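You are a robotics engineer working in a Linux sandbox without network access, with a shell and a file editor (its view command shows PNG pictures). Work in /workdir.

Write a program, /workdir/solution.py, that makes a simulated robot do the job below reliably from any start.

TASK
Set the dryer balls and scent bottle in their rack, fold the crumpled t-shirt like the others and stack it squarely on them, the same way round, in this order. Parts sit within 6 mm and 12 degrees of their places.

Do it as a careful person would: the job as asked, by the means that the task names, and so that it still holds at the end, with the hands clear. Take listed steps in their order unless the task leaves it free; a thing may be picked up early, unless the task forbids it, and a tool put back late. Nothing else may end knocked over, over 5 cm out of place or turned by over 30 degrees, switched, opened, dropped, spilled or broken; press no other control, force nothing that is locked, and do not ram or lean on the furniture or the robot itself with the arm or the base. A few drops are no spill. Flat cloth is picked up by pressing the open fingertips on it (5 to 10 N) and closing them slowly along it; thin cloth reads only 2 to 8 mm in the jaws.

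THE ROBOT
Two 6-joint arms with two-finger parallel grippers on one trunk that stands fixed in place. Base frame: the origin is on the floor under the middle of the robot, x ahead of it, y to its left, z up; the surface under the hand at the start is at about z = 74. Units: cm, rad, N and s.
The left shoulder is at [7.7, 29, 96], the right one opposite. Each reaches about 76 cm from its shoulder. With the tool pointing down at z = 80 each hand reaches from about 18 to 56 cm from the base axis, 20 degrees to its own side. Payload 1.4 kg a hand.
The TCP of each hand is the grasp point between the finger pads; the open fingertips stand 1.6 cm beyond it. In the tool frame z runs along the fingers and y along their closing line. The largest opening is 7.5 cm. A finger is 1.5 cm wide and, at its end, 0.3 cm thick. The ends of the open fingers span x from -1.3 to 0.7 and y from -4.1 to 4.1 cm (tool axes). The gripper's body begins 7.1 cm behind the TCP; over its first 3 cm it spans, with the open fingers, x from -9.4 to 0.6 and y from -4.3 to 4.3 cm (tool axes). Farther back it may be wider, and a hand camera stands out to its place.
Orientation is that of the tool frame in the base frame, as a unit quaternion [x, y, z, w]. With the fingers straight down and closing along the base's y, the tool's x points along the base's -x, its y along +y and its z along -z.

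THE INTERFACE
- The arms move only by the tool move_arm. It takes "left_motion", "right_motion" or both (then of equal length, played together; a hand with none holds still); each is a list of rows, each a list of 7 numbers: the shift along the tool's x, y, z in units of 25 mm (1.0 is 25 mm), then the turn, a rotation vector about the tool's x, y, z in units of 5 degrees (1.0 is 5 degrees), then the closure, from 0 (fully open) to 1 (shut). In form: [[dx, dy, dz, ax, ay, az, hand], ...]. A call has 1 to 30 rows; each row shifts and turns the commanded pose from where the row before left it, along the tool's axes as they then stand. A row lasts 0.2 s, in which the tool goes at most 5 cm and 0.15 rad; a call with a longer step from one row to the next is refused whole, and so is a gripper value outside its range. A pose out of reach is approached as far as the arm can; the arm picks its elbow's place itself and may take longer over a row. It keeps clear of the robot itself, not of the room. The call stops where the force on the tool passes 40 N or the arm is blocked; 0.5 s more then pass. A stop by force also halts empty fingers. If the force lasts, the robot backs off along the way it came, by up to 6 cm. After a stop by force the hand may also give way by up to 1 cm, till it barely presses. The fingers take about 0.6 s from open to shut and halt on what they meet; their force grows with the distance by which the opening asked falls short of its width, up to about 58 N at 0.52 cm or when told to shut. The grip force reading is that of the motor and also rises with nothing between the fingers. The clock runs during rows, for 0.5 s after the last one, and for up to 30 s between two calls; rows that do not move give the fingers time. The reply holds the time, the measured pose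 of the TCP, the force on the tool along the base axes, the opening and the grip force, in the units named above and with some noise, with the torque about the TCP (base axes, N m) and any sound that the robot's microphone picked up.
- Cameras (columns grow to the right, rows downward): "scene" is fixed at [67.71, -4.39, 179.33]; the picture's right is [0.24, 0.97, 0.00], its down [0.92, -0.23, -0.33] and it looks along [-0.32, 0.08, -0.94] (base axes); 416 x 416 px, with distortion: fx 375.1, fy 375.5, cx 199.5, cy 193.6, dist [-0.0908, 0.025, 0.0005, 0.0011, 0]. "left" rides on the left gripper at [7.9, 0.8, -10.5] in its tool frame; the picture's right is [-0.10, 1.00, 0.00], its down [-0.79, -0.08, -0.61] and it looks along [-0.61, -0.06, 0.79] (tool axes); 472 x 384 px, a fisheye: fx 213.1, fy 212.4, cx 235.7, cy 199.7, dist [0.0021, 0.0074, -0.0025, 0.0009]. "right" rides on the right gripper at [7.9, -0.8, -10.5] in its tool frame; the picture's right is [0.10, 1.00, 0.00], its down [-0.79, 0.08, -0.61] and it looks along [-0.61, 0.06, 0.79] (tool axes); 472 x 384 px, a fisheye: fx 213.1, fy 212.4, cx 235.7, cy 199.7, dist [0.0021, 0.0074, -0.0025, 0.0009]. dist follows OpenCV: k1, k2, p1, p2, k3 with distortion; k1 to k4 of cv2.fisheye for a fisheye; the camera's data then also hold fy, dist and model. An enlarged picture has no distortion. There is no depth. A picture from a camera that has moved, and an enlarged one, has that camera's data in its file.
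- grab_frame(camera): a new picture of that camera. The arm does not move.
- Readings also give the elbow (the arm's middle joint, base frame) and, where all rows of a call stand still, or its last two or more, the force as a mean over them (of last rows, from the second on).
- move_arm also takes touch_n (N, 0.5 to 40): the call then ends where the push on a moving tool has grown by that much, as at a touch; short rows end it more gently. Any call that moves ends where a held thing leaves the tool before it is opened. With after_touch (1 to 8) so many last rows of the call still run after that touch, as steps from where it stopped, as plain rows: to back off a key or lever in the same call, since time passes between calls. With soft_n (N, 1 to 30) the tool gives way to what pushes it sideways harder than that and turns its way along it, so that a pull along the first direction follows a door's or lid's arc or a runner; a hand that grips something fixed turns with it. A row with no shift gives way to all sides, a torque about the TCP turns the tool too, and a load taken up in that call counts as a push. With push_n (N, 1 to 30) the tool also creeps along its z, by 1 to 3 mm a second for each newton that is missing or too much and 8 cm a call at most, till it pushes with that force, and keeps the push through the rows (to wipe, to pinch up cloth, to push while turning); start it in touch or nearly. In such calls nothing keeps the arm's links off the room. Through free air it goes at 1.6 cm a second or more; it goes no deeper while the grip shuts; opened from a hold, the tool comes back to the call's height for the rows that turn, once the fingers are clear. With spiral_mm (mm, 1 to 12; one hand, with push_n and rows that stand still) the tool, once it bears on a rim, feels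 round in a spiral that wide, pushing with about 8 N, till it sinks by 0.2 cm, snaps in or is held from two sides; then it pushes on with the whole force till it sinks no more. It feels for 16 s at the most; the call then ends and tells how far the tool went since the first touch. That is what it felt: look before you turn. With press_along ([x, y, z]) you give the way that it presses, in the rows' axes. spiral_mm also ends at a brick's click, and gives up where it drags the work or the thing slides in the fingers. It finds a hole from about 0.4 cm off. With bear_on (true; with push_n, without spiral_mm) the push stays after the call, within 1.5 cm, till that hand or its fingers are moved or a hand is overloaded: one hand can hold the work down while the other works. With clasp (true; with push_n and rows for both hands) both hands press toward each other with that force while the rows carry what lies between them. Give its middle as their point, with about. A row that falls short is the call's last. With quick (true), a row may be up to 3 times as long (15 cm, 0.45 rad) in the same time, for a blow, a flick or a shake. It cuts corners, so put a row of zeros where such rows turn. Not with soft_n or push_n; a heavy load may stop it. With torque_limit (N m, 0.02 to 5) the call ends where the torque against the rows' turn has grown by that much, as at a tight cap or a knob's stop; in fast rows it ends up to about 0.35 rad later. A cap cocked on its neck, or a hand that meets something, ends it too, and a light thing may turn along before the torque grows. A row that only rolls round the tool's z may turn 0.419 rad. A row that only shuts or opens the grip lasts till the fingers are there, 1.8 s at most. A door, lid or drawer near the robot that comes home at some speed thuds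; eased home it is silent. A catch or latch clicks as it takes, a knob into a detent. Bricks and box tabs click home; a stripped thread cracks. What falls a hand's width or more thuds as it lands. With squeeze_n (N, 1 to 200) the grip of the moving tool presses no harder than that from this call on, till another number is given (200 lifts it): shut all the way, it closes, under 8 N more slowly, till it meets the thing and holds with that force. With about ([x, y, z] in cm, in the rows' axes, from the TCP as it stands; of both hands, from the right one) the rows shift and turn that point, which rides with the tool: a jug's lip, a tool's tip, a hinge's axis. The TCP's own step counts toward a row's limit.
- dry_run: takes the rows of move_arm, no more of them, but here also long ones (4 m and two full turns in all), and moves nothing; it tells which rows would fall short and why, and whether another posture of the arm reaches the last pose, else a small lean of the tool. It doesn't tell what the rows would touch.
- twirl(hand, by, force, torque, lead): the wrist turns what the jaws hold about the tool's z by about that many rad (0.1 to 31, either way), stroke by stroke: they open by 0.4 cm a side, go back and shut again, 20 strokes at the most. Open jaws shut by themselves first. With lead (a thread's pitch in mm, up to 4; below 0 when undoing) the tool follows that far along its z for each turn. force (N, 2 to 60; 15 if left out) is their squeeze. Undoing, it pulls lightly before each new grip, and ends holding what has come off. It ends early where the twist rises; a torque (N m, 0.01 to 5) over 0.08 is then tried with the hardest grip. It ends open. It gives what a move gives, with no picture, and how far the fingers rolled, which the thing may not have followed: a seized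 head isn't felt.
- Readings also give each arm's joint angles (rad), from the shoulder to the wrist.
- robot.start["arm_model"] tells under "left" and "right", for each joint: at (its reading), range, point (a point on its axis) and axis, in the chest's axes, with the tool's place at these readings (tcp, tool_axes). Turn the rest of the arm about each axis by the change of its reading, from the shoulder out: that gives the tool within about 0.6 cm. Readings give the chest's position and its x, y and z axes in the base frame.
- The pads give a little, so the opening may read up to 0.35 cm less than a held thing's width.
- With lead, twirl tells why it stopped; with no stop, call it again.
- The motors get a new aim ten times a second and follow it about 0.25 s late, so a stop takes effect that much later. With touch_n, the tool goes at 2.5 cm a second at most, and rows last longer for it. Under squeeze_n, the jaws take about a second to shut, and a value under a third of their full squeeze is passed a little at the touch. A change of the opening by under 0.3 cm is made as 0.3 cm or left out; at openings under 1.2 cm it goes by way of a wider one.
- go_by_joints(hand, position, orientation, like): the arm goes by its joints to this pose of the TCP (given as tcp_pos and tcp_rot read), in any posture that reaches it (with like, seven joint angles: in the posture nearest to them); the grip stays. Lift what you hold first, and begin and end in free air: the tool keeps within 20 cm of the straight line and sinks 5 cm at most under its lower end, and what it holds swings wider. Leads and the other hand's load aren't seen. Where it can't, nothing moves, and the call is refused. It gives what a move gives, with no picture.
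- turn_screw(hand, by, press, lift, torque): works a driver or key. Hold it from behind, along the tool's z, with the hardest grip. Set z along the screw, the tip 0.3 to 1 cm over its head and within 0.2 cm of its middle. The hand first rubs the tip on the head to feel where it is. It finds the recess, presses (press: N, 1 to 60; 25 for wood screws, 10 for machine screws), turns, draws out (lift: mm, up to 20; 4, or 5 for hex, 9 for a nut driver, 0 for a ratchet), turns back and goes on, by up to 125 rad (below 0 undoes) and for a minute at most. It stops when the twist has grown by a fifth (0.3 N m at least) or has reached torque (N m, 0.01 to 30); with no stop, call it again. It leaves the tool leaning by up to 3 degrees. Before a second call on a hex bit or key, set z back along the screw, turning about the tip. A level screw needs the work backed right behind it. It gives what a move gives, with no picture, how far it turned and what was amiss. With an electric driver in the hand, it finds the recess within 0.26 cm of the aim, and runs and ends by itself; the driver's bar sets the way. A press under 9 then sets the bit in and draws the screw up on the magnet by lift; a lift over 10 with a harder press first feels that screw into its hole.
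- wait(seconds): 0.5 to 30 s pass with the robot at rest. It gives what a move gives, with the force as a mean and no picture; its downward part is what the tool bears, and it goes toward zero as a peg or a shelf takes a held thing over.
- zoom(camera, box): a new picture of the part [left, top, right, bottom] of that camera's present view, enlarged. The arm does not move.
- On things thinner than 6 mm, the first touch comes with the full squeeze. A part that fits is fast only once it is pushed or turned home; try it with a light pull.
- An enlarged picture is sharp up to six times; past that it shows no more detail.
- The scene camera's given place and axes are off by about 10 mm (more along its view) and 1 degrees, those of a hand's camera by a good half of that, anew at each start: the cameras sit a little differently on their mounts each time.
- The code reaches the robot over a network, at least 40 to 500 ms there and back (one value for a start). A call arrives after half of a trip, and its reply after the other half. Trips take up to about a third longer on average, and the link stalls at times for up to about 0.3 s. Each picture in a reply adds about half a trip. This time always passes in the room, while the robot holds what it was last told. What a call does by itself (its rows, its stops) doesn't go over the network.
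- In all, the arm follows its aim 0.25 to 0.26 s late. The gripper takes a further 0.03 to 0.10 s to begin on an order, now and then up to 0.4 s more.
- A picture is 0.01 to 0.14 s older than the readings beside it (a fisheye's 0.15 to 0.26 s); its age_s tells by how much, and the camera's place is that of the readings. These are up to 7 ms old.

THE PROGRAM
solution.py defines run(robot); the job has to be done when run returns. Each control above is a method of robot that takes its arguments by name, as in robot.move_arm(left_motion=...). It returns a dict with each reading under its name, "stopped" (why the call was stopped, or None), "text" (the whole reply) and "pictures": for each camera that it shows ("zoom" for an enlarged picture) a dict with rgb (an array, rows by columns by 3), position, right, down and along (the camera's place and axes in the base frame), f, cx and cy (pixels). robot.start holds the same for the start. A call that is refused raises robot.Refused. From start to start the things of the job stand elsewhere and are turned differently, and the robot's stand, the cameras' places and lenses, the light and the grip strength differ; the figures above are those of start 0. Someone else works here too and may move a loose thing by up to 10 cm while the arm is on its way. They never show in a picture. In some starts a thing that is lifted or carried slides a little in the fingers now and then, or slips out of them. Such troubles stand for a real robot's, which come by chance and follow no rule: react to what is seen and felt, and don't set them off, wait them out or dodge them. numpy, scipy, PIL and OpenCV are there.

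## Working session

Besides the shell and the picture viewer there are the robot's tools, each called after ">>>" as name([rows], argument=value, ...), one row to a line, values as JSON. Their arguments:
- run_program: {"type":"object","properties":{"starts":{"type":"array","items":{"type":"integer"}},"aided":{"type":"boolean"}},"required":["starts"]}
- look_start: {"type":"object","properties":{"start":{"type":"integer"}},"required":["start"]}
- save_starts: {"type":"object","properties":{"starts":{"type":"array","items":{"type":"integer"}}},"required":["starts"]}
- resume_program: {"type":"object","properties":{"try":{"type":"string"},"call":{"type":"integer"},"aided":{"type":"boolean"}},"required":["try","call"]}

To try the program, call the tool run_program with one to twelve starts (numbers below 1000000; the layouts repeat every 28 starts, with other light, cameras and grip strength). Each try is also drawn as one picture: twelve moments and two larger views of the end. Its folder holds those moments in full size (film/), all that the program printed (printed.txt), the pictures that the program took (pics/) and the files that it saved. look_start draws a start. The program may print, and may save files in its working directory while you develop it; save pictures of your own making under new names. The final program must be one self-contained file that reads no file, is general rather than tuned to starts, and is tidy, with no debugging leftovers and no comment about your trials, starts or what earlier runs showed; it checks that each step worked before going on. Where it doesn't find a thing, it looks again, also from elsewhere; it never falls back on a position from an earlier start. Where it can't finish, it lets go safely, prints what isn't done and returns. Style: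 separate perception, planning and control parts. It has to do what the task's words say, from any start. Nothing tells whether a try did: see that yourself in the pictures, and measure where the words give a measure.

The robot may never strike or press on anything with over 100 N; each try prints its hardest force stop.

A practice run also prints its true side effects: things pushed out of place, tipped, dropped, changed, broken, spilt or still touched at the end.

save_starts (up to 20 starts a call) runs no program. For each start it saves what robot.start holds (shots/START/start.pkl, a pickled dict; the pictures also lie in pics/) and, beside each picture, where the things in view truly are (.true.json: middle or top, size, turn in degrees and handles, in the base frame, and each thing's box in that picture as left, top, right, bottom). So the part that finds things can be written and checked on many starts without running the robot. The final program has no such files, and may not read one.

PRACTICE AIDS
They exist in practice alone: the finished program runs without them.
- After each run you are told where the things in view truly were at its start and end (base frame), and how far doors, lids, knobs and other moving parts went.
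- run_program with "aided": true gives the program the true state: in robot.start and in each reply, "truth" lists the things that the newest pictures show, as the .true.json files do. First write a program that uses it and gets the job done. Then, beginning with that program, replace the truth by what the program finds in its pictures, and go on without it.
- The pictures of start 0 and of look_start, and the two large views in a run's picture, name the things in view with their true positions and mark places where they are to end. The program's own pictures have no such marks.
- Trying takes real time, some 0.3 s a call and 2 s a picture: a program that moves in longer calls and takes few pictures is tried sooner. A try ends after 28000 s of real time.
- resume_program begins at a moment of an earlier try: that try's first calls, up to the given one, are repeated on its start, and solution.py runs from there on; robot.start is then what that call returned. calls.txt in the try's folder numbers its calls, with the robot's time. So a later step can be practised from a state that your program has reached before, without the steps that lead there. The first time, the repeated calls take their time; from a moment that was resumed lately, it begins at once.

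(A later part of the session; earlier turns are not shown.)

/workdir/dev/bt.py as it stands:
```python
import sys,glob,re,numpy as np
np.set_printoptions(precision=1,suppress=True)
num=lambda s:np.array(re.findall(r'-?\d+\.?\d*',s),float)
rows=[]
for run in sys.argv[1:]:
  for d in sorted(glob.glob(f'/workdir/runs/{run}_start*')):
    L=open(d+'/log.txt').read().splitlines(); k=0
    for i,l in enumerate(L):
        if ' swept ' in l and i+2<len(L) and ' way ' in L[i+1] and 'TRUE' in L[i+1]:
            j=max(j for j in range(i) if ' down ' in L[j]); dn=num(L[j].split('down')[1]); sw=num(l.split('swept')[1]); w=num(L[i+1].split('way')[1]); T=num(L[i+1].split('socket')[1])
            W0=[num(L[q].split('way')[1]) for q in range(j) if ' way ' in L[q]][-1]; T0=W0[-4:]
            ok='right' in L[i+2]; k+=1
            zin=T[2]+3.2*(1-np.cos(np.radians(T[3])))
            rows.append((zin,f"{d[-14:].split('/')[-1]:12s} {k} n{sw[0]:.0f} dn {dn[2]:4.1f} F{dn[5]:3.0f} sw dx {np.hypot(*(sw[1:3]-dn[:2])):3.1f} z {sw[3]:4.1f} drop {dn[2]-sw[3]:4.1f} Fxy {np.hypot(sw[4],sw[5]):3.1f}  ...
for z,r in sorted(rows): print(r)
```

>>> run_program(starts=[2,5,8,10,11,12,13,15,16,21,25,27], aided=true)

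```text
start 2: the program ran to its end; ended at 497 s after 335 calls; force stops 0; side effects: none; picture: runs/061_start2/film.png
truly, at the start (base frame, cm): wooden ball rack middle [49.5, 23.3, 74.9], turned -90.0 degrees; wool dryer ball middle [52.9, -1.8, 76.6], turned -128.0 degrees; wool dryer ball middle [43.6, 10.1, 76.6], turned 119.0 degrees; wool dryer ball middle [62.5, 8.9, 76.6], turned -62.0 degrees; wool dryer ball middle [34.7, 0.2, 76.6], turned 135.0 degrees; wool dryer ball middle [35.8, -9.1, 76.6], turned 171.0 degrees; wool dryer ball middle [45.2, -36.2, 76.6], turned 119.0 degrees; scent bottle middle [37.2, -28.9, 77.2], turned 89.0 degrees; teal t-shirt middle [53.6, -23.2, 76.2], its own corners (two of the hem, then the upper outer ends) [[48.5, -25.6, 74.3], [54.0, -22.7, 74.2], [56.9, -29.4, 74.1], [49.1, -11.8, 74.2]], the middle of its top edge [58.1, -19.7, 74.2], 22% lying open
truly, at the end (base frame, cm): wooden ball rack middle [49.4, 23.3, 74.9], turned -90.0 degrees; wool dryer ball middle [47.4, 26.6, 77.6], turned -70.0 degrees; wool dryer ball middle [53.8, 26.4, 77.5], turned -117.0 degrees; wool dryer ball middle [40.9, 20.0, 77.5], turned -55.0 degrees; wool dryer ball middle [53.8, 19.9, 77.5], turned -155.0 degrees; wool dryer ball middle [47.4, 20.0, 77.5], turned -145.0 degrees; wool dryer ball middle [40.9, 26.6, 77.5], turned 178.0 degrees; scent bottle middle [59.5, 23.2, 77.7], turned 167.0 degrees; teal t-shirt middle [42.1, -56.2, 79.5], its own corners (two of the hem, then the upper outer ends) [[49.2, -58.8, 78.7], [49.4, -60.3, 79.1], [37.4, -56.5, 79.1], [49.6, -55.5, 79.1]], the middle of its top edge [52.6, -61.2, 78.3], 25% lying open; folded teal t-shirt middle [44.2, -57.7,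 77.1], turned -116.0 degrees; folded teal t-shirt middle [44.1, -56.8, 75.0], turned -118.0 degrees; wooden tray middle [45.0, 68.0, 75.1], turned -90.0 degrees
Done.

start 5: the program ran to its end; ended at 1303 s after 867 calls; force stops 0; side effects: none; picture: runs/061_start5/film.png
truly, at the start (base frame, cm): wooden ball rack middle [40.8, 1.0, 74.9], turned 98.0 degrees; wool dryer ball middle [60.7, -14.8, 76.6], turned 80.0 degrees; wool dryer ball middle [46.1, -15.7, 76.6], turned -77.0 degrees; wool dryer ball middle [60.9, -5.5, 76.6], turned 21.0 degrees; wool dryer ball middle [32.1, -14.6, 76.6], turned -140.0 degrees; wool dryer ball middle [30.6, -25.5, 76.6], turned -121.0 degrees; wool dryer ball middle [36.9, -48.0, 76.6], turned 153.0 degrees; scent bottle middle [37.9, -36.6, 77.2], turned -31.0 degrees; teal t-shirt middle [52.2, -34.0, 76.2], its own corners (two of the hem, then the upper outer ends) [[47.1, -36.3, 74.3], [52.6, -33.4, 74.2], [55.4, -40.2, 74.1], [47.8, -22.5, 74.1]], the middle of its top edge [56.7, -30.5, 74.2], 22% lying open; wooden tray middle [45.0, 53.0, 75.1], turned -90.0 degrees
truly, at the end (base frame, cm): wooden ball rack middle [40.8, 1.0, 74.9], turned 98.0 degrees; wool dryer ball middle [42.3, 4.6, 77.5], turned -169.0 degrees; wool dryer ball middle [43.2, -1.9, 77.5], turned 10.0 degrees; wool dryer ball middle [35.9, 3.7, 77.5], turned 108.0 degrees; wool dryer ball middle [49.7, -1.2, 77.5], turned -135.0 degrees; wool dryer ball middle [36.7, -2.9, 77.5], turned -54.0 degrees; wool dryer ball middle [48.7, 5.5, 77.5], turned 151.0 degrees; scent bottle middle [31.0, -0.5, 77.7], turned 22.0 degrees; teal t-shirt middle [44.9, -73.9, 79.6], its own corners (two of the hem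, then the upper outer ends) [[52.2, -80.6, 79.7], [42.2, -83.9, 79.1], [43.6, -70.9, 79.0], [43.6, -69.6, 80.0]], the middle of its top edge [54.7, -80.7, 79.7], 25% lying open; wooden tray middle [45.0, 53.0, 75.1], turned -90.0 degrees; folded teal t-shirt middle [47.4, -74.4, 75.0], turned -120.0 degrees; folded teal t-shirt middle [47.4, -76.2, 77.1], turned -117.0 degrees
Racking a ball: the ball is not where it was.
Taking the shirt off the pile: the right hand holds no cloth.
Taking the shirt off the pile: the right hand holds no cloth.
Taking the shirt off the pile: the right hand holds no cloth.
Folding the shirt anew: taking the shirt off the pile did not work.
Spreading the shirt: the shirt was not found.
Spreading the shirt: the shirt was not found.
Spreading the shirt: the shirt was not found.
Spreading the shirt: the shirt was not found.
Spreading the shirt: the shirt was not found.
Spreading the shirt: the shirt was not found.
Spreading the shirt: the shirt was not found.
Spreading the shirt: the shirt was not found.
Spreading the shirt: the shirt was not found.
Spreading the shirt: the shirt was not found.
Spreading the shirt: the shirt was not found.
Spreading the shirt: the shirt was not found.
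Spreading the shirt: the shirt was not found.
Spreading the shirt: the shirt was not found.
Spreading the shirt: the shirt was not found.
Spreading the shirt: the shirt was not found.
Spreading the shirt: the shirt was not found.
Spreading the shirt: the arm fell short of a pose.
Spreading the shirt: the shirt was not found.
CRASH TimeoutError('cap') [('travel', 1709), ('move', 1687), ('_send', 1667), ('call', 2921)]

start 8: the program ran to its end; ended at 559 s after 374 calls; force stops 0; side effects: none; picture: runs/061_start8/film.png
truly, at the start (base frame, cm): wooden ball rack middle [34.3, 25.5, 74.9], turned -165.0 degrees; wool dryer ball middle [35.6, 1.8, 76.6], turned -75.0 degrees; wool dryer ball middle [54.7, 6.5, 76.6], turned 162.0 degrees; wool dryer ball middle [46.2, -3.1, 76.6], turned 81.0 degrees; wool dryer ball middle [27.3, 2.6, 76.6], turned -173.0 degrees; wool dryer ball middle [29.0, -35.9, 76.6], turned -86.0 degrees; wool dryer ball middle [27.7, -14.9, 76.6], turned 154.0 degrees; scent bottle middle [32.9, -22.7, 77.2], turned 109.0 degrees; teal t-shirt middle [47.2, -19.0, 76.2], its own corners (two of the hem, then the upper outer ends) [[42.1, -21.4, 74.3], [47.6, -18.4, 74.2], [50.4, -25.2, 74.1], [42.8, -7.5, 74.1]], the middle of its top edge [51.7, -15.5, 74.2], 22% lying open
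truly, at the end (base frame, cm): wooden ball rack middle [34.0, 25.7, 74.9], turned -166.0 degrees; wool dryer ball middle [38.1, 22.2, 77.5], turned -8.0 degrees; wool dryer ball middle [31.9, 20.6, 77.5], turned -146.0 degrees; wool dryer ball middle [30.4, 26.9, 77.5], turned -160.0 degrees; wool dryer ball middle [36.7, 28.5, 77.5], turned 178.0 degrees; wool dryer ball middle [28.7, 33.2, 77.5], turned 131.0 degrees; wool dryer ball middle [35.2, 34.8, 77.5], turned -51.0 degrees; scent bottle middle [36.4, 16.0, 77.7], turned 166.0 degrees; teal t-shirt middle [47.4, -47.4, 79.6], its own corners (two of the hem, then the upper outer ends) [[53.5, -44.8, 79.0], [54.6, -48.0, 79.1], [52.3, -51.4, 79.3], [49.1, -53.3, 79.9]], the middle of its top edge [57.6, -47.3, 78.7], 24% lying open; folded teal t-shirt middle [48.1, -47.0, 77.1], turned -84.0 degrees; folded teal t-shirt middle [48.2, -46.2, 75.0], turned -86.0 degrees; wooden tray middle [40.0, 68.0, 75.1], turned -90.0 degrees
Done.

start 10: the program ran to its end; ended at 598 s after 432 calls; force stops 1, the hardest at 40 N; side effects: none; picture: runs/061_start10/film.png
truly, at the start (base frame, cm): wooden ball rack middle [58.4, 26.0, 74.9], turned -123.0 degrees; wool dryer ball middle [38.9, 26.8, 76.6], turned 129.0 degrees; wool dryer ball middle [47.7, 6.2, 76.6], turned -158.0 degrees; wool dryer ball middle [58.7, 4.8, 76.6], turned 151.0 degrees; wool dryer ball middle [32.0, 4.4, 76.6], turned -41.0 degrees; wool dryer ball middle [32.6, -3.8, 76.6], turned -2.0 degrees; wool dryer ball middle [32.5, -12.6, 76.6], turned 67.0 degrees; scent bottle middle [35.3, -26.3, 77.2], turned -19.0 degrees; teal t-shirt middle [52.2, -14.0, 76.2], its own corners (two of the hem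, then the upper outer ends) [[47.1, -16.4, 74.3], [52.6, -13.4, 74.2], [55.4, -20.2, 74.1], [47.8, -2.5, 74.1]], the middle of its top edge [56.7, -10.5, 74.2], 22% lying open
truly, at the end (base frame, cm): wooden ball rack middle [54.6, 27.1, 74.9], turned -127.0 degrees; wool dryer ball middle [60.2, 27.0, 77.5], turned 87.0 degrees; wool dryer ball middle [51.0, 25.7, 77.5], turned 163.0 degrees; wool dryer ball middle [45.9, 29.6, 77.5], turned 139.0 degrees; wool dryer ball middle [55.1, 30.9, 77.5], turned -45.0 degrees; wool dryer ball middle [56.2, 21.7, 77.5], turned -36.0 degrees; wool dryer ball middle [49.9, 34.9, 77.5], turned 94.0 degrees; scent bottle middle [62.7, 21.0, 77.7], turned 66.0 degrees; teal t-shirt middle [49.0, -52.4, 79.8], its own corners (two of the hem, then the upper outer ends) [[54.1, -53.0, 78.6], [56.0, -54.6, 79.5], [46.4, -57.4, 79.6], [51.7, -51.3, 79.5]], the middle of its top edge [60.8, -49.0, 78.3], 26% lying open; folded teal t-shirt middle [49.7, -51.7, 77.1], turned -72.0 degrees; folded teal t-shirt middle [49.6, -51.0, 75.0], turned -74.0 degrees; wooden tray middle [45.0, 73.0, 75.1], turned -90.0 degrees
Folding the shirt in half: the arm was stopped in row 1 (left hand): the force on the tool passed its limit at 40 N (the readings are from after the stop).
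Done.

start 11: the program ran to its end; ended at 1302 s after 727 calls; force stops 0; side effects: db tee is still touched; picture: runs/061_start11/film.png
truly, at the start (base frame, cm): wooden ball rack middle [61.0, 17.3, 74.9], turned -113.0 degrees; wool dryer ball middle [32.1, 14.3, 76.6], turned -162.0 degrees; wool dryer ball middle [39.8, 11.0, 76.6], turned -94.0 degrees; wool dryer ball middle [29.9, -7.4, 76.6], turned 8.0 degrees; wool dryer ball middle [41.3, 2.7, 76.6], turned 70.0 degrees; wool dryer ball middle [53.4, -0.5, 76.6], turned -77.0 degrees; wool dryer ball middle [42.6, -26.8, 76.6], turned 177.0 degrees; scent bottle middle [22.0, -0.6, 77.2], turned -113.0 degrees; teal t-shirt middle [50.7, -17.5, 76.2], its own corners (two of the hem, then the upper outer ends) [[45.7, -20.0, 74.3], [51.1, -17.0, 74.2], [54.1, -23.7, 74.1], [46.1, -6.1, 74.2]], the middle of its top edge [55.2, -13.9, 74.2], 22% lying open; folded teal t-shirt middle [52.4, -45.1, 77.1], turned -88.0 degrees; folded teal t-shirt middle [52.2, -44.8, 75.0], turned -91.0 degrees
truly, at the end (base frame, cm): wooden ball rack middle [61.4, 17.1, 74.9], turned -113.0 degrees; wool dryer ball middle [64.3, 12.4, 77.5], turned -83.0 degrees; wool dryer ball middle [58.3, 14.9, 77.5], turned -124.0 degrees; wool dryer ball middle [66.8, 18.4, 77.5], turned 63.0 degrees; wool dryer ball middle [60.8, 21.0, 77.5], turned 106.0 degrees; wool dryer ball middle [54.8, 23.5, 77.5], turned -39.0 degrees; wool dryer ball middle [52.3, 17.4, 77.5], turned -161.0 degrees; scent bottle middle [70.7, 13.2, 77.7], turned -14.0 degrees; teal t-shirt middle [44.6, -21.7, 76.8], its own corners (two of the hem, then the upper outer ends) [[33.8, -30.3, 74.8], [54.8, -26.6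, 74.8], [48.8, -29.7, 77.7], [42.3, -23.4, 79.1]], the middle of its top edge [47.0, -7.3, 83.9], 26% lying open; wooden tray middle [40.0, 73.0, 75.1], turned -90.0 degrees; folded teal t-shirt middle [52.2, -44.9, 75.0], turned -91.0 degrees; folded teal t-shirt middle [52.4, -45.3, 77.1], turned -90.0 degrees
Folding the shirt anew: size, not square, collar not in the middle.
Spreading the shirt: the arm fell short of a pose.
CRASH TimeoutError('cap') [('carry', 2499), ('move', 1687), ('_send', 1667), ('call', 2921)]

start 12: the program ran to its end; ended at 805 s after 537 calls; force stops 0; side effects: db ball5 on the floor; picture: runs/061_start12/film.png
truly, at the start (base frame, cm): wooden ball rack middle [55.5, 26.0, 74.9], turned -40.0 degrees; wool dryer ball middle [52.8, 7.5, 76.6], turned 113.0 degrees; wool dryer ball middle [32.0, -6.2, 76.6], turned -39.0 degrees; wool dryer ball middle [66.0, 7.7, 76.6], turned 178.0 degrees; wool dryer ball middle [46.9, -4.9, 76.6], turned -172.0 degrees; wool dryer ball middle [59.2, -3.5, 76.6], turned -139.0 degrees; wool dryer ball middle [42.8, -28.2, 76.6], turned -40.0 degrees; scent bottle middle [35.8, -25.1, 77.2], turned 157.0 degrees; teal t-shirt middle [51.8, -22.0, 76.2], its own corners (two of the hem, then the upper outer ends) [[46.8, -24.7, 74.2], [52.4, -21.6, 74.2], [55.2, -28.4, 74.1], [46.7, -10.7, 74.1]], the middle of its top edge [56.4, -18.5, 74.2], 22% lying open; wooden tray middle [50.0, 68.0, 75.1], turned -90.0 degrees
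truly, at the end (base frame, cm): wooden ball rack middle [55.2, 26.0, 74.9], turned -39.0 degrees; wool dryer ball middle [56.5, 22.3, 77.4], turned 32.0 degrees; wool dryer ball middle [60.5, 27.4, 77.5], turned 25.0 degrees; wool dryer ball middle [51.3, 26.4, 77.5], turned 134.0 degrees; wool dryer ball middle [55.4, 31.5, 77.5], turned 173.0 degrees; wool dryer ball middle [52.5, 17.3, 77.5], turned -63.0 degrees; wool dryer ball middle [22.5, 27.7, 3.0], turned -116.0 degrees; scent bottle middle [61.6, 33.7, 77.7], turned -118.0 degrees; teal t-shirt middle [46.4, -52.9, 79.9], its own corners (two of the hem, then the upper outer ends) [[46.5, -47.2, 80.7], [54.5, -54.8, 79.7], [41.5, -63.8, 78.3], [48.3, -43.6, 80.4]], the middle of its top edge [58.2, -50.7, 78.3], 26% lying open; folded teal t-shirt middle [47.5, -54.2, 77.1], turned -82.0 degrees; folded teal t-shirt middle [47.8, -53.1, 75.0], turned -84.0 degrees; wooden tray middle [50.0, 68.0, 75.1], turned -90.0 degrees
Racking a ball: the ball is not where it was.
Racking a ball: the ball is not where it was.
Racking a ball: the ball is not where it was.
Racking a ball: the ball is not where it was.
Racking a ball: the ball is not where it was.
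Racking a ball: the ball is not where it was.
Racking a ball: the ball is not where it was.
Spreading the shirt: the right hand holds no cloth.
Spreading the shirt: the right hand holds no cloth.
Not done: 1 of the balls not in the rack

start 13: the program ran to its end; ended at 1301 s after 885 calls; force stops 0; side effects: db tee is still touched; picture: runs/061_start13/film.png
truly, at the start (base frame, cm): wooden ball rack middle [42.6, 21.8, 74.9], turned -177.0 degrees; wool dryer ball middle [63.8, 6.7, 76.6], turned 173.0 degrees; wool dryer ball middle [47.9, -2.9, 76.6], turned 65.0 degrees; wool dryer ball middle [55.6, 6.9, 76.6], turned 171.0 degrees; wool dryer ball middle [37.2, -1.8, 76.6], turned -54.0 degrees; wool dryer ball middle [35.6, -11.1, 76.6], turned -157.0 degrees; wool dryer ball middle [33.3, -32.2, 76.6], turned -127.0 degrees; scent bottle middle [42.7, -30.8, 77.2], turned -17.0 degrees; teal t-shirt middle [54.9, -22.7, 76.2], its own corners (two of the hem, then the upper outer ends) [[50.0, -25.5, 74.3], [55.2, -22.1, 74.2], [58.7, -28.6, 74.1], [49.5, -11.7, 74.2]], the middle of its top edge [59.1, -18.8, 74.2], 22% lying open
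truly, at the end (base frame, cm): wooden ball rack middle [42.3, 21.9, 74.9], turned -178.0 degrees; wool dryer ball middle [38.8, 30.3, 77.5], turned -130.0 degrees; wool dryer ball middle [45.3, 30.5, 77.5], turned -178.0 degrees; wool dryer ball middle [39.2, 17.3, 77.6], turned -133.0 degrees; wool dryer ball middle [45.8, 17.6, 77.5], turned 10.0 degrees; wool dryer ball middle [45.6, 24.0, 77.5], turned 174.0 degrees; wool dryer ball middle [39.0, 23.8, 77.6], turned -70.0 degrees; scent bottle middle [42.7, 12.0, 77.7], turned 30.0 degrees; teal t-shirt middle [57.3, -10.7, 74.7], its own corners (two of the hem, then the upper outer ends) [[72.4, 2.6, 75.6], [75.4, -22.7, 74.8], [52.5, -29.4, 74.1], [48.7, 8.4, 74.2]], the middle of its top edge [38.6, -12.5, 74.5], 77% lying open; folded teal t-shirt middle [48.1, -59.4, 75.0], turned -76.0 degrees; folded teal t-shirt middle [48.2, -60.2, 77.1], turned -74.0 degrees
Racking a ball: the ball is not where it was.
Folding the shirt anew: it could not be spread out.
CRASH TimeoutError('cap') [('shut', 1747), ('set_opening', 1744), ('_send', 1667), ('call', 2921)]

start 15: the program ran to its end; ended at 1304 s after 721 calls; force stops 1, the hardest at 40 N; side effects: db tee is still touched; picture: runs/061_start15/film.png
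truly, at the start (base frame, cm): wooden ball rack middle [42.0, 21.7, 74.9], turned -8.0 degrees; wool dryer ball middle [34.2, 4.0, 76.6], turned 97.0 degrees; wool dryer ball middle [54.2, 2.9, 76.6], turned -102.0 degrees; wool dryer ball middle [60.0, 21.0, 76.6], turned 82.0 degrees; wool dryer ball middle [44.4, -2.8, 76.6], turned 130.0 degrees; wool dryer ball middle [39.9, -18.4, 76.6], turned 4.0 degrees; wool dryer ball middle [41.3, -28.2, 76.6], turned -90.0 degrees; scent bottle middle [38.0, -37.7, 77.2], turned -171.0 degrees; teal t-shirt middle [57.2, -19.0, 76.2], its own corners (two of the hem, then the upper outer ends) [[52.1, -21.4, 74.3], [57.6, -18.4, 74.2], [60.4, -25.2, 74.1], [52.8, -7.5, 74.1]], the middle of its top edge [61.7, -15.5, 74.2], 22% lying open
truly, at the end (base frame, cm): wooden ball rack middle [41.9, 21.7, 74.9], turned -7.0 degrees; wool dryer ball middle [44.0, 12.8, 77.5], turned 125.0 degrees; wool dryer ball middle [45.8, 25.7, 77.5], turned -179.0 degrees; wool dryer ball middle [37.6, 13.7, 77.5], turned 75.0 degrees; wool dryer ball middle [45.0, 19.2, 77.5], turned -108.0 degrees; wool dryer ball middle [38.3, 20.1, 77.5], turned 90.0 degrees; wool dryer ball middle [39.2, 26.6, 77.5], turned -10.0 degrees; scent bottle middle [43.3, 31.6, 77.7], turned -65.0 degrees; teal t-shirt middle [56.1, -11.0, 74.7], its own corners (two of the hem, then the upper outer ends) [[75.2, -27.0, 75.5], [53.3, -30.4, 74.2], [35.7, -12.9, 74.0], [70.0, 1.8, 75.6]], the middle of its top edge [47.9, 2.3, 74.5], 77% lying open
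Folding the shirt anew: collar not in the middle.
CRASH TimeoutError('cap') [('shut', 1747), ('set_opening', 1744), ('_send', 1667), ('call', 2921)]

start 16: the program ran to its end; ended at 577 s after 373 calls; force stops 0; side effects: none; picture: runs/061_start16/film.png
truly, at the start (base frame, cm): wooden ball rack middle [57.4, 24.6, 74.9], turned 143.0 degrees; wool dryer ball middle [35.6, 13.0, 76.6], turned -27.0 degrees; wool dryer ball middle [45.4, 3.7, 76.6], turned -10.0 degrees; wool dryer ball middle [54.1, 0.6, 76.6], turned 0.0 degrees; wool dryer ball middle [40.2, -9.1, 76.6], turned 179.0 degrees; wool dryer ball middle [37.9, -19.6, 76.6], turned -74.0 degrees; wool dryer ball middle [39.7, -34.5, 76.6], turned 126.0 degrees; scent bottle middle [58.3, -32.7, 77.2], turned 75.0 degrees; teal t-shirt middle [60.5, -19.5, 76.2], its own corners (two of the hem, then the upper outer ends) [[55.2, -21.3, 74.3], [60.9, -18.9, 74.2], [63.1, -26.0, 74.1], [57.3, -7.6, 74.2]], the middle of its top edge [65.4, -16.4, 74.2], 22% lying open; wooden tray middle [50.0, 68.0, 75.1], turned -90.0 degrees
truly, at the end (base frame, cm): wooden ball rack middle [57.4, 24.6, 74.9], turned 143.0 degrees; wool dryer ball middle [65.1, 29.4, 77.5], turned -20.0 degrees; wool dryer ball middle [61.2, 24.2, 77.5], turned 51.0 degrees; wool dryer ball middle [57.2, 18.9, 77.5], turned 69.0 degrees; wool dryer ball middle [59.8, 33.4, 77.5], turned -153.0 degrees; wool dryer ball middle [55.9, 28.2, 77.5], turned -77.0 degrees; wool dryer ball middle [52.1, 22.9, 77.5], turned -59.0 degrees; scent bottle middle [51.4, 16.6, 77.7], turned -108.0 degrees; teal t-shirt middle [54.5, -56.5, 79.7], its own corners (two of the hem, then the upper outer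 ends) [[53.9, -49.5, 79.7], [57.6, -63.6, 78.9], [50.8, -55.6, 79.2], [55.8, -50.2, 79.5]], the middle of its top edge [66.6, -55.5, 78.3], 24% lying open; folded teal t-shirt middle [56.2, -57.4, 77.1], turned -80.0 degrees; folded teal t-shirt middle [56.1, -56.4, 75.0], turned -82.0 degrees; wooden tray middle [50.0, 68.0, 75.1], turned -90.0 degrees
Done.

start 21: the program ran to its end; ended at 543 s after 344 calls; force stops 1, the hardest at 40 N; side effects: none; picture: runs/061_start21/film.png
truly, at the start (base frame, cm): wooden ball rack middle [49.3, 43.3, 74.9], turned -80.0 degrees; wool dryer ball middle [54.5, 17.4, 76.6], turned -55.0 degrees; wool dryer ball middle [54.2, 27.1, 76.6], turned -122.0 degrees; wool dryer ball middle [38.1, 9.4, 76.6], turned 31.0 degrees; wool dryer ball middle [36.9, 0.9, 76.6], turned -23.0 degrees; wool dryer ball middle [38.7, 20.3, 76.6], turned 178.0 degrees; wool dryer ball middle [38.0, -7.9, 76.6], turned -162.0 degrees; scent bottle middle [42.4, -18.1, 77.2], turned -166.0 degrees; teal t-shirt middle [60.1, -7.1, 76.2], its own corners (two of the hem, then the upper outer ends) [[55.1, -9.6, 74.3], [60.5, -6.6, 74.2], [63.5, -13.2, 74.1], [55.4, 4.2, 74.2]], the middle of its top edge [64.6, -3.5, 74.2], 22% lying open
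truly, at the end (base frame, cm): wooden ball rack middle [49.2, 43.2, 74.9], turned -80.0 degrees; wool dryer ball middle [41.4, 38.5, 77.5], turned -56.0 degrees; wool dryer ball middle [47.8, 39.7, 77.5], turned -131.0 degrees; wool dryer ball middle [46.5, 46.2, 77.5], turned 90.0 degrees; wool dryer ball middle [54.1, 40.9, 77.5], turned -59.0 degrees; wool dryer ball middle [53.0, 47.2, 77.4], turned -60.0 degrees; wool dryer ball middle [40.3, 45.0, 77.6], turned -98.0 degrees; scent bottle middle [59.1, 45.0, 77.7], turned -112.0 degrees; teal t-shirt middle [61.3, -38.5, 79.6], its own corners (two of the hem, then the upper outer ends) [[68.0, -39.0, 79.4], [65.9, -41.0, 79.6], [66.8, -42.8, 79.2], [63.3, -42.5, 81.8]], the middle of its top edge [72.8, -36.9, 78.3], 26% lying open; folded teal t-shirt middle [62.1, -37.2, 77.1], turned -79.0 degrees; folded teal t-shirt middle [62.0, -36.3, 75.0], turned -81.0 degrees; wooden tray middle [50.0, 83.0, 75.1], turned -90.0 degrees
Folding a side in: the arm was stopped in row 2 (right hand): the force on the tool passed its limit at 40 N (the readings are from after the stop).
Done.

start 25: the program ran to its end; ended at 1300 s after 816 calls; force stops 4, the hardest at 40 N; side effects: db tee is still touched; picture: runs/061_start25/film.png
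truly, at the start (base frame, cm): wooden ball rack middle [56.5, 33.0, 74.9], turned -18.0 degrees; wool dryer ball middle [41.7, 7.0, 76.6], turned -128.0 degrees; wool dryer ball middle [33.1, 26.9, 76.6], turned 19.0 degrees; wool dryer ball middle [64.4, 13.0, 76.6], turned -66.0 degrees; wool dryer ball middle [53.0, 11.9, 76.6], turned 133.0 degrees; wool dryer ball middle [32.3, 6.1, 76.6], turned 148.0 degrees; wool dryer ball middle [41.6, -28.5, 76.6], turned -164.0 degrees; scent bottle middle [24.5, -19.8, 77.2], turned 104.0 degrees; teal t-shirt middle [50.3, -10.6, 76.2], its own corners (two of the hem, then the upper outer ends) [[44.9, -12.0, 74.3], [50.8, -10.1, 74.2], [52.5, -17.2, 74.1], [47.9, 1.5, 74.2]], the middle of its top edge [55.4, -7.9, 74.2], 22% lying open
truly, at the end (base frame, cm): wooden ball rack middle [56.2, 32.9, 74.9], turned -17.0 degrees; wool dryer ball middle [56.9, 23.9, 77.5], turned 170.0 degrees; wool dryer ball middle [58.7, 30.0, 77.5], turned 97.0 degrees; wool dryer ball middle [50.6, 25.6, 77.5], turned -97.0 degrees; wool dryer ball middle [54.3, 38.1, 77.5], turned 115.0 degrees; wool dryer ball middle [60.6, 36.2, 77.5], turned 131.0 degrees; wool dryer ball middle [52.4, 31.9, 77.5], turned -116.0 degrees; scent bottle middle [59.1, 42.4, 77.7], turned -168.0 degrees; teal t-shirt middle [47.7, -12.6, 75.3], its own corners (two of the hem, then the upper outer ends) [[47.0, 4.2, 75.9], [59.8, 6.2, 74.2], [38.4, -19.0, 77.0], [43.7, -14.4, 76.8]], the middle of its top edge [43.3, -29.1, 74.2], 40% lying open; folded teal t-shirt middle [45.0, -48.5, 75.0], turned -95.0 degrees; folded teal t-shirt middle [45.2, -48.6, 77.1], turned -92.0 degrees
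Folding the shirt in half: the left hand holds no cloth.
Folding the shirt in half: the left hand holds no cloth.
Folding the shirt anew: size, collar not in the middle.
Folding the shirt in half: the arm fell short of a pose.
Letting the shirt go: the arm fell short of a pose.
CRASH TimeoutError('cap') [('pinch', 2480), ('move', 1687), ('_send', 1667), ('call', 2921)]

start 27: the program ran to its end; ended at 1300 s after 805 calls; force stops 1, the hardest at 40 N; side effects: db tee is still touched; picture: runs/061_start27/film.png
truly, at the start (base frame, cm): wooden ball rack middle [48.5, 25.6, 74.9], turned -22.0 degrees; wool dryer ball middle [31.8, 29.6, 76.6], turned -75.0 degrees; wool dryer ball middle [25.6, 3.3, 76.6], turned -100.0 degrees; wool dryer ball middle [51.3, 1.3, 76.6], turned -164.0 degrees; wool dryer ball middle [20.6, -22.0, 76.6], turned 104.0 degrees; wool dryer ball middle [42.7, 5.1, 76.6], turned -13.0 degrees; wool dryer ball middle [28.2, -5.1, 76.6], turned -26.0 degrees; scent bottle middle [29.6, -24.8, 77.2], turned 77.0 degrees; teal t-shirt middle [43.9, -19.7, 76.2], its own corners (two of the hem, then the upper outer ends) [[38.7, -21.7, 74.3], [44.4, -19.1, 74.2], [46.8, -26.0, 74.1], [40.2, -7.9, 74.2]], the middle of its top edge [48.7, -16.4, 74.2], 22% lying open
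truly, at the end (base frame, cm): wooden ball rack middle [48.4, 25.6, 74.9], turned -22.0 degrees; wool dryer ball middle [48.2, 16.6, 77.5], turned -163.0 degrees; wool dryer ball middle [44.6, 25.0, 77.5], turned -90.0 degrees; wool dryer ball middle [47.1, 31.0, 77.5], turned -166.0 degrees; wool dryer ball middle [42.2, 19.0, 77.5], turned 141.0 degrees; wool dryer ball middle [53.2, 28.5, 77.5], turned -38.0 degrees; wool dryer ball middle [50.7, 22.4, 77.5], turned 96.0 degrees; scent bottle middle [52.4, 34.8, 77.7], turned -170.0 degrees; teal t-shirt middle [48.4, -13.1, 74.8], its own corners (two of the hem, then the upper outer ends) [[67.9, -9.0, 77.0], [69.4, -12.9, 76.0], [41.5, -27.8, 74.1], [38.5, 7.4, 74.8]], the middle of its top edge [28.7, -16.4, 74.2], 68% lying open; wooden tray middle [35.0, 73.0, 75.1], turned -90.0 degrees
Racking a ball: the ball is not where it was.
Folding the shirt in half: the left hand holds no cloth.
Folding the shirt anew: it does not lie stretched out.
Folding the shirt anew: it could not be spread out.
CRASH TimeoutError('cap') [('shift', 1705), ('move', 1687), ('_send', 1667), ('call', 2921)]
```

```bash
cd /workdir && python dev/sp.py 061 && python dev/bt.py 061
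```

```text
== 2 >333/.30/2.5 heaSp>1175/.08/1.2 Sp>1401/.07/0.6   F318 half pkg over-0.2[Done.]
== 5 >336/.31/2.5 T>427/.28/2.8 heaSp>1233/.05/1.1 Sp>1362/.10/0.5   F529 half pkg over0.5 over6.9[nocloth][nocloth][nocloth][taking the shirt off t][the shirt was not foun][the shirt was not foun][the shirt was not foun][the shirt was not foun][the shirt was not foun][the shirt was not foun][the shirt was not foun][the shirt was not foun][the shirt was not foun][the shirt was not foun][the shirt was not foun][the shirt was not foun][the shirt was not foun][the shirt was not foun][the shirt was not foun][the shirt was not foun][the shirt was not foun][short][the shirt was not foun][CRASH TimeoutError('ca]
== 8 >321/.31/2.6 heaSp>1159/.07/1.2 Sp>1344/.07/0.2   F348 half pkg over-1.6[Done.]
== 10 >324/.34/2.5 heaSp>1174/.09/1.3 Sp>1246/.12/0.8 Sp>1436/.16/0.5   F373 half![stop] half pkg over-0.8[Done.]
== 11 >336/.33/2.5 heaSp>1170/.14/1.3 Sp>1400/.12/0.3  F355 halfb pkg[size, not square, coll]>412/.32/2.6^ corSp>755/.36/2.3 corLt>1278/.27/0.5 corSp>945/.36/1.9 corSpt>1214/.29/0.6 sidSpt>1171/.41/1.3^ corSpt>932/.06/1.6 SSSR>539/.32/2.7 corSp>1185/.20/0.7^ R>486/.27/2.8 corSp>960/.32/1.9 corL>1388/.31/0.8 yokL>1142/.35/1.3^ corSp>1278/.36/0.7 sidSpt>1370/.11/0.5^ sidSpt>1351/.17/0.4 Sp[short]>1250/.33/0.9  R[CRASH TimeoutError('ca]
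== 12 >499/.35/2.9 corL>789/.32/1.8^ corSp[nocloth]>666/.31/2.7 corL[nocloth]>443/.38/2.8 corL>1169/.15/1.2^ sidSp>1098/.19/1.3 Sp>1244/.13/0.7   F590 half pkg over-0.2[1 of the balls not in ]
== 13 >333/.34/2.5 heaSpt>926/.37/1.8 corSp>957/.35/1.6 corL>1325/.27/0.6 sidSp>1146/.12/0.8^ sidSpt>923/.37/1.9 corLt>1070/.32/1.5^ corLt>1148/.22/0.8 yokL>978/.37/1.7^ T>966/.34/1.8^ corL>1095/.40/1.0^ hemL>1164/.35/0.8 yokL>1035/.40/1.5^ corL>1108/.32/0.9 yokL>1023/.49/1.6^ corL>1128/.32/0.8 corLt>1136/.43/0.8^ corL>1104/.34/0.9 yokLt>971/.40/1.6^ corL>1085/.30/1.1 R[it could not be spread]>481/.26/2.8 corLt>1167/.31/1.1^ corSpt>1178/.40/0.6 hipL>1242/.34/0.6 yokL>1206/.42/0.8^ hemLt>1337/.30/0.3 hipL>1238/.34/0.5  yokL[CRASH TimeoutError('ca]
== 15 >315/.35/2.6 heaSp>1164/.08/1.3 Sp>1390/.11/0.4  F412 half pkg[collar not in the midd]>384/.29/2.5^ corLt>444/.30/2.5 corLt>1043/.41/1.4 corL>1200/.28/1.2^ hemLt>1092/.41/0.9 yokL>1087/.29/1.3^ corL>1172/.30/0.4 yokL>1173/.34/0.9^ hemLt>1271/.35/0.4 R>542/.49/2.6 corL>1019/.25/1.7 corL>1437/.09/0.7^ corL!t>900/.14/2.0 SSSsidSp>1061/.20/1.1^ sidSp>1268/.32/0.9 corSpt>1124/.27/1.0^ corL>1180/.24/1.1  corL[CRASH TimeoutError('ca]
== 16 >328/.33/2.5 heaSp>1221/.09/1.1 Sp>1354/.06/0.5   F374 half pkg over-1.2[Done.]
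== 21 >328/.30/2.5 heaSp>1228/.08/1.1 Sp>1416/.07/0.5   F324![stop] half pkg over-0.9[Done.]
== 25 >315/.36/2.6 heaSp>1151/.05/1.2 Sp>1348/.09/0.3  F343 half!![nocloth] half![nocloth] half! pkg[size, collar not in th]>325/.23/2.5^ corLt>370/.34/2.5 corLt>861/.28/1.8 corL>1273/.38/1.1^ hemLt>999/.32/1.5 corLt>955/.39/1.9^ corL>834/.37/1.9 corLt>1060/.24/1.5^ T>1115/.35/1.3^ corL>888/.40/1.8 R>523/.24/2.8 corLt>675/.25/2.4 corSp>999/.12/1.6^ sidSp>1236/.13/1.0   F1082 half half[short][short] half half[CRASH TimeoutError('ca]
== 27 >339/.35/2.5 heaSp>1237/.09/1.2 Sp>1409/.07/0.5  F326 half![nocloth][it does not lie stretc]>567/.38/2.6 corSp>830/.44/1.9^ corL>1215/.29/1.1 R>456/.34/2.5 corL>988/.30/1.6 corSpt>1234/.19/0.7^ sidSpt>1333/.36/0.5 yokL>1195/.33/1.4 corSpt>1215/.24/0.8 R>588/.43/2.5 corL>1315/.26/0.9 sidSp>1338/.15/0.6^ sidSpt>1157/.19/1.1 SSSR>533/.44/2.9 corL>1213/.32/1.0 corLt>1203/.07/0.7^ corLt>948/.32/1.8 corLt>1082/.32/1.4^ R>587/.45/2.7 corSpt>642/.29/2.5 corSpt[it could not be spread]>1005/.13/1.7 Sp>1471/.08/0.7   F1243[CRASH TimeoutError('ca]
061_start27  1 n2 dn -0.1 F  2 sw dx 0.3 z -1.1 drop  1.0 Fxy 7.4 Fz  1.3 way 1.2  1.0 slidz  0.0/ 0.0 tilt 11>13 footz -1.1 IN
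061_start8   2 n2 dn  0.1 F  5 sw dx 0.4 z -0.9 drop  1.0 Fxy 3.5 Fz  2.8 way 0.6  0.3 slidz -0.0/ 0.0 tilt 10>13 footz -1.1 IN
061_start16  1 n4 dn  0.3 F  5 sw dx 0.9 z -0.9 drop  1.2 Fxy 5.2 Fz  2.2 way 1.2  0.5 slidz  0.0/-0.1 tilt 11>16 footz -1.1 IN
061_start8   1 n6 dn  0.4 F  6 sw dx 1.9 z -0.6 drop  1.0 Fxy 5.3 Fz  1.0 way 0.6  0.3 slidz -0.0/ 0.0 tilt 10>17 footz -1.0 --
061_start2   1 n4 dn -0.1 F  3 sw dx 0.8 z -1.1 drop  1.0 Fxy 6.4 Fz  2.0 way 1.5  0.1 slidz  0.2/-0.1 tilt 14>19 footz -0.9 IN
061_start25  1 n5 dn -0.2 F  3 sw dx 1.1 z -1.4 drop  1.2 Fxy 5.9 Fz  1.2 way 1.7  0.1 slidz  0.6/ 0.1 tilt 14>19 footz -0.9 IN
061_start12  1 n5 dn -0.3 F  3 sw dx 1.0 z -1.2 drop  0.9 Fxy 6.6 Fz  1.8 way 1.5 -0.3 slidz  0.4/-0.1 tilt 14>20 footz -0.9 IN
061_start13  1 n6 dn -0.2 F  3 sw dx 1.8 z -1.1 drop  0.9 Fxy 5.4 Fz  3.3 way 0.8  1.0 slidz -0.2/-0.0 tilt 14>21 footz -0.9 IN
061_start21  1 n5 dn  0.0 F  1 sw dx 1.1 z -1.0 drop  1.0 Fxy 6.2 Fz  0.5 way 1.4 -0.0 slidz  0.4/-0.1 tilt 14>19 footz -0.8 IN
061_start5   1 n6 dn -0.5 F  4 sw dx 0.6 z -1.2 drop  0.7 Fxy 6.9 Fz  4.2 way 1.8  1.3 slidz -0.2/-0.1 tilt 15>24 footz -0.8 IN
061_start10  1 n6 dn -0.3 F  1 sw dx 1.8 z -1.1 drop  0.8 Fxy 6.1 Fz  0.4 way 2.5  0.1 slidz  1.0/ 0.0 tilt 15>22 footz -0.8 --
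061_start15  1 n6 dn -0.1 F  6 sw dx 1.1 z -0.9 drop  0.8 Fxy 5.9 Fz  2.0 way 1.1  0.2 slidz  0.1/-0.1 tilt 15>23 footz -0.7 IN
061_start10  2 n6 dn -0.7 F  3 sw dx 1.4 z -0.8 drop  0.1 Fxy 7.4 Fz  0.5 way 0.9  0.5 slidz  0.1/-0.0 tilt 17>25 footz -0.7 --
061_start10  3 n6 dn -0.1 F  2 sw dx 1.8 z -0.8 drop  0.7 Fxy 7.0 Fz -0.1 way 0.7  0.5 slidz  0.0/ 0.0 tilt 18>25 footz -0.6 IN
061_start11  1 n4 dn -0.4 F  3 sw dx 0.7 z -1.3 drop  0.9 Fxy 10.3 Fz -2.1 way 1.6  0.1 slidz -0.2/-0.2 tilt  3> 9 footz -0.6 IN
```

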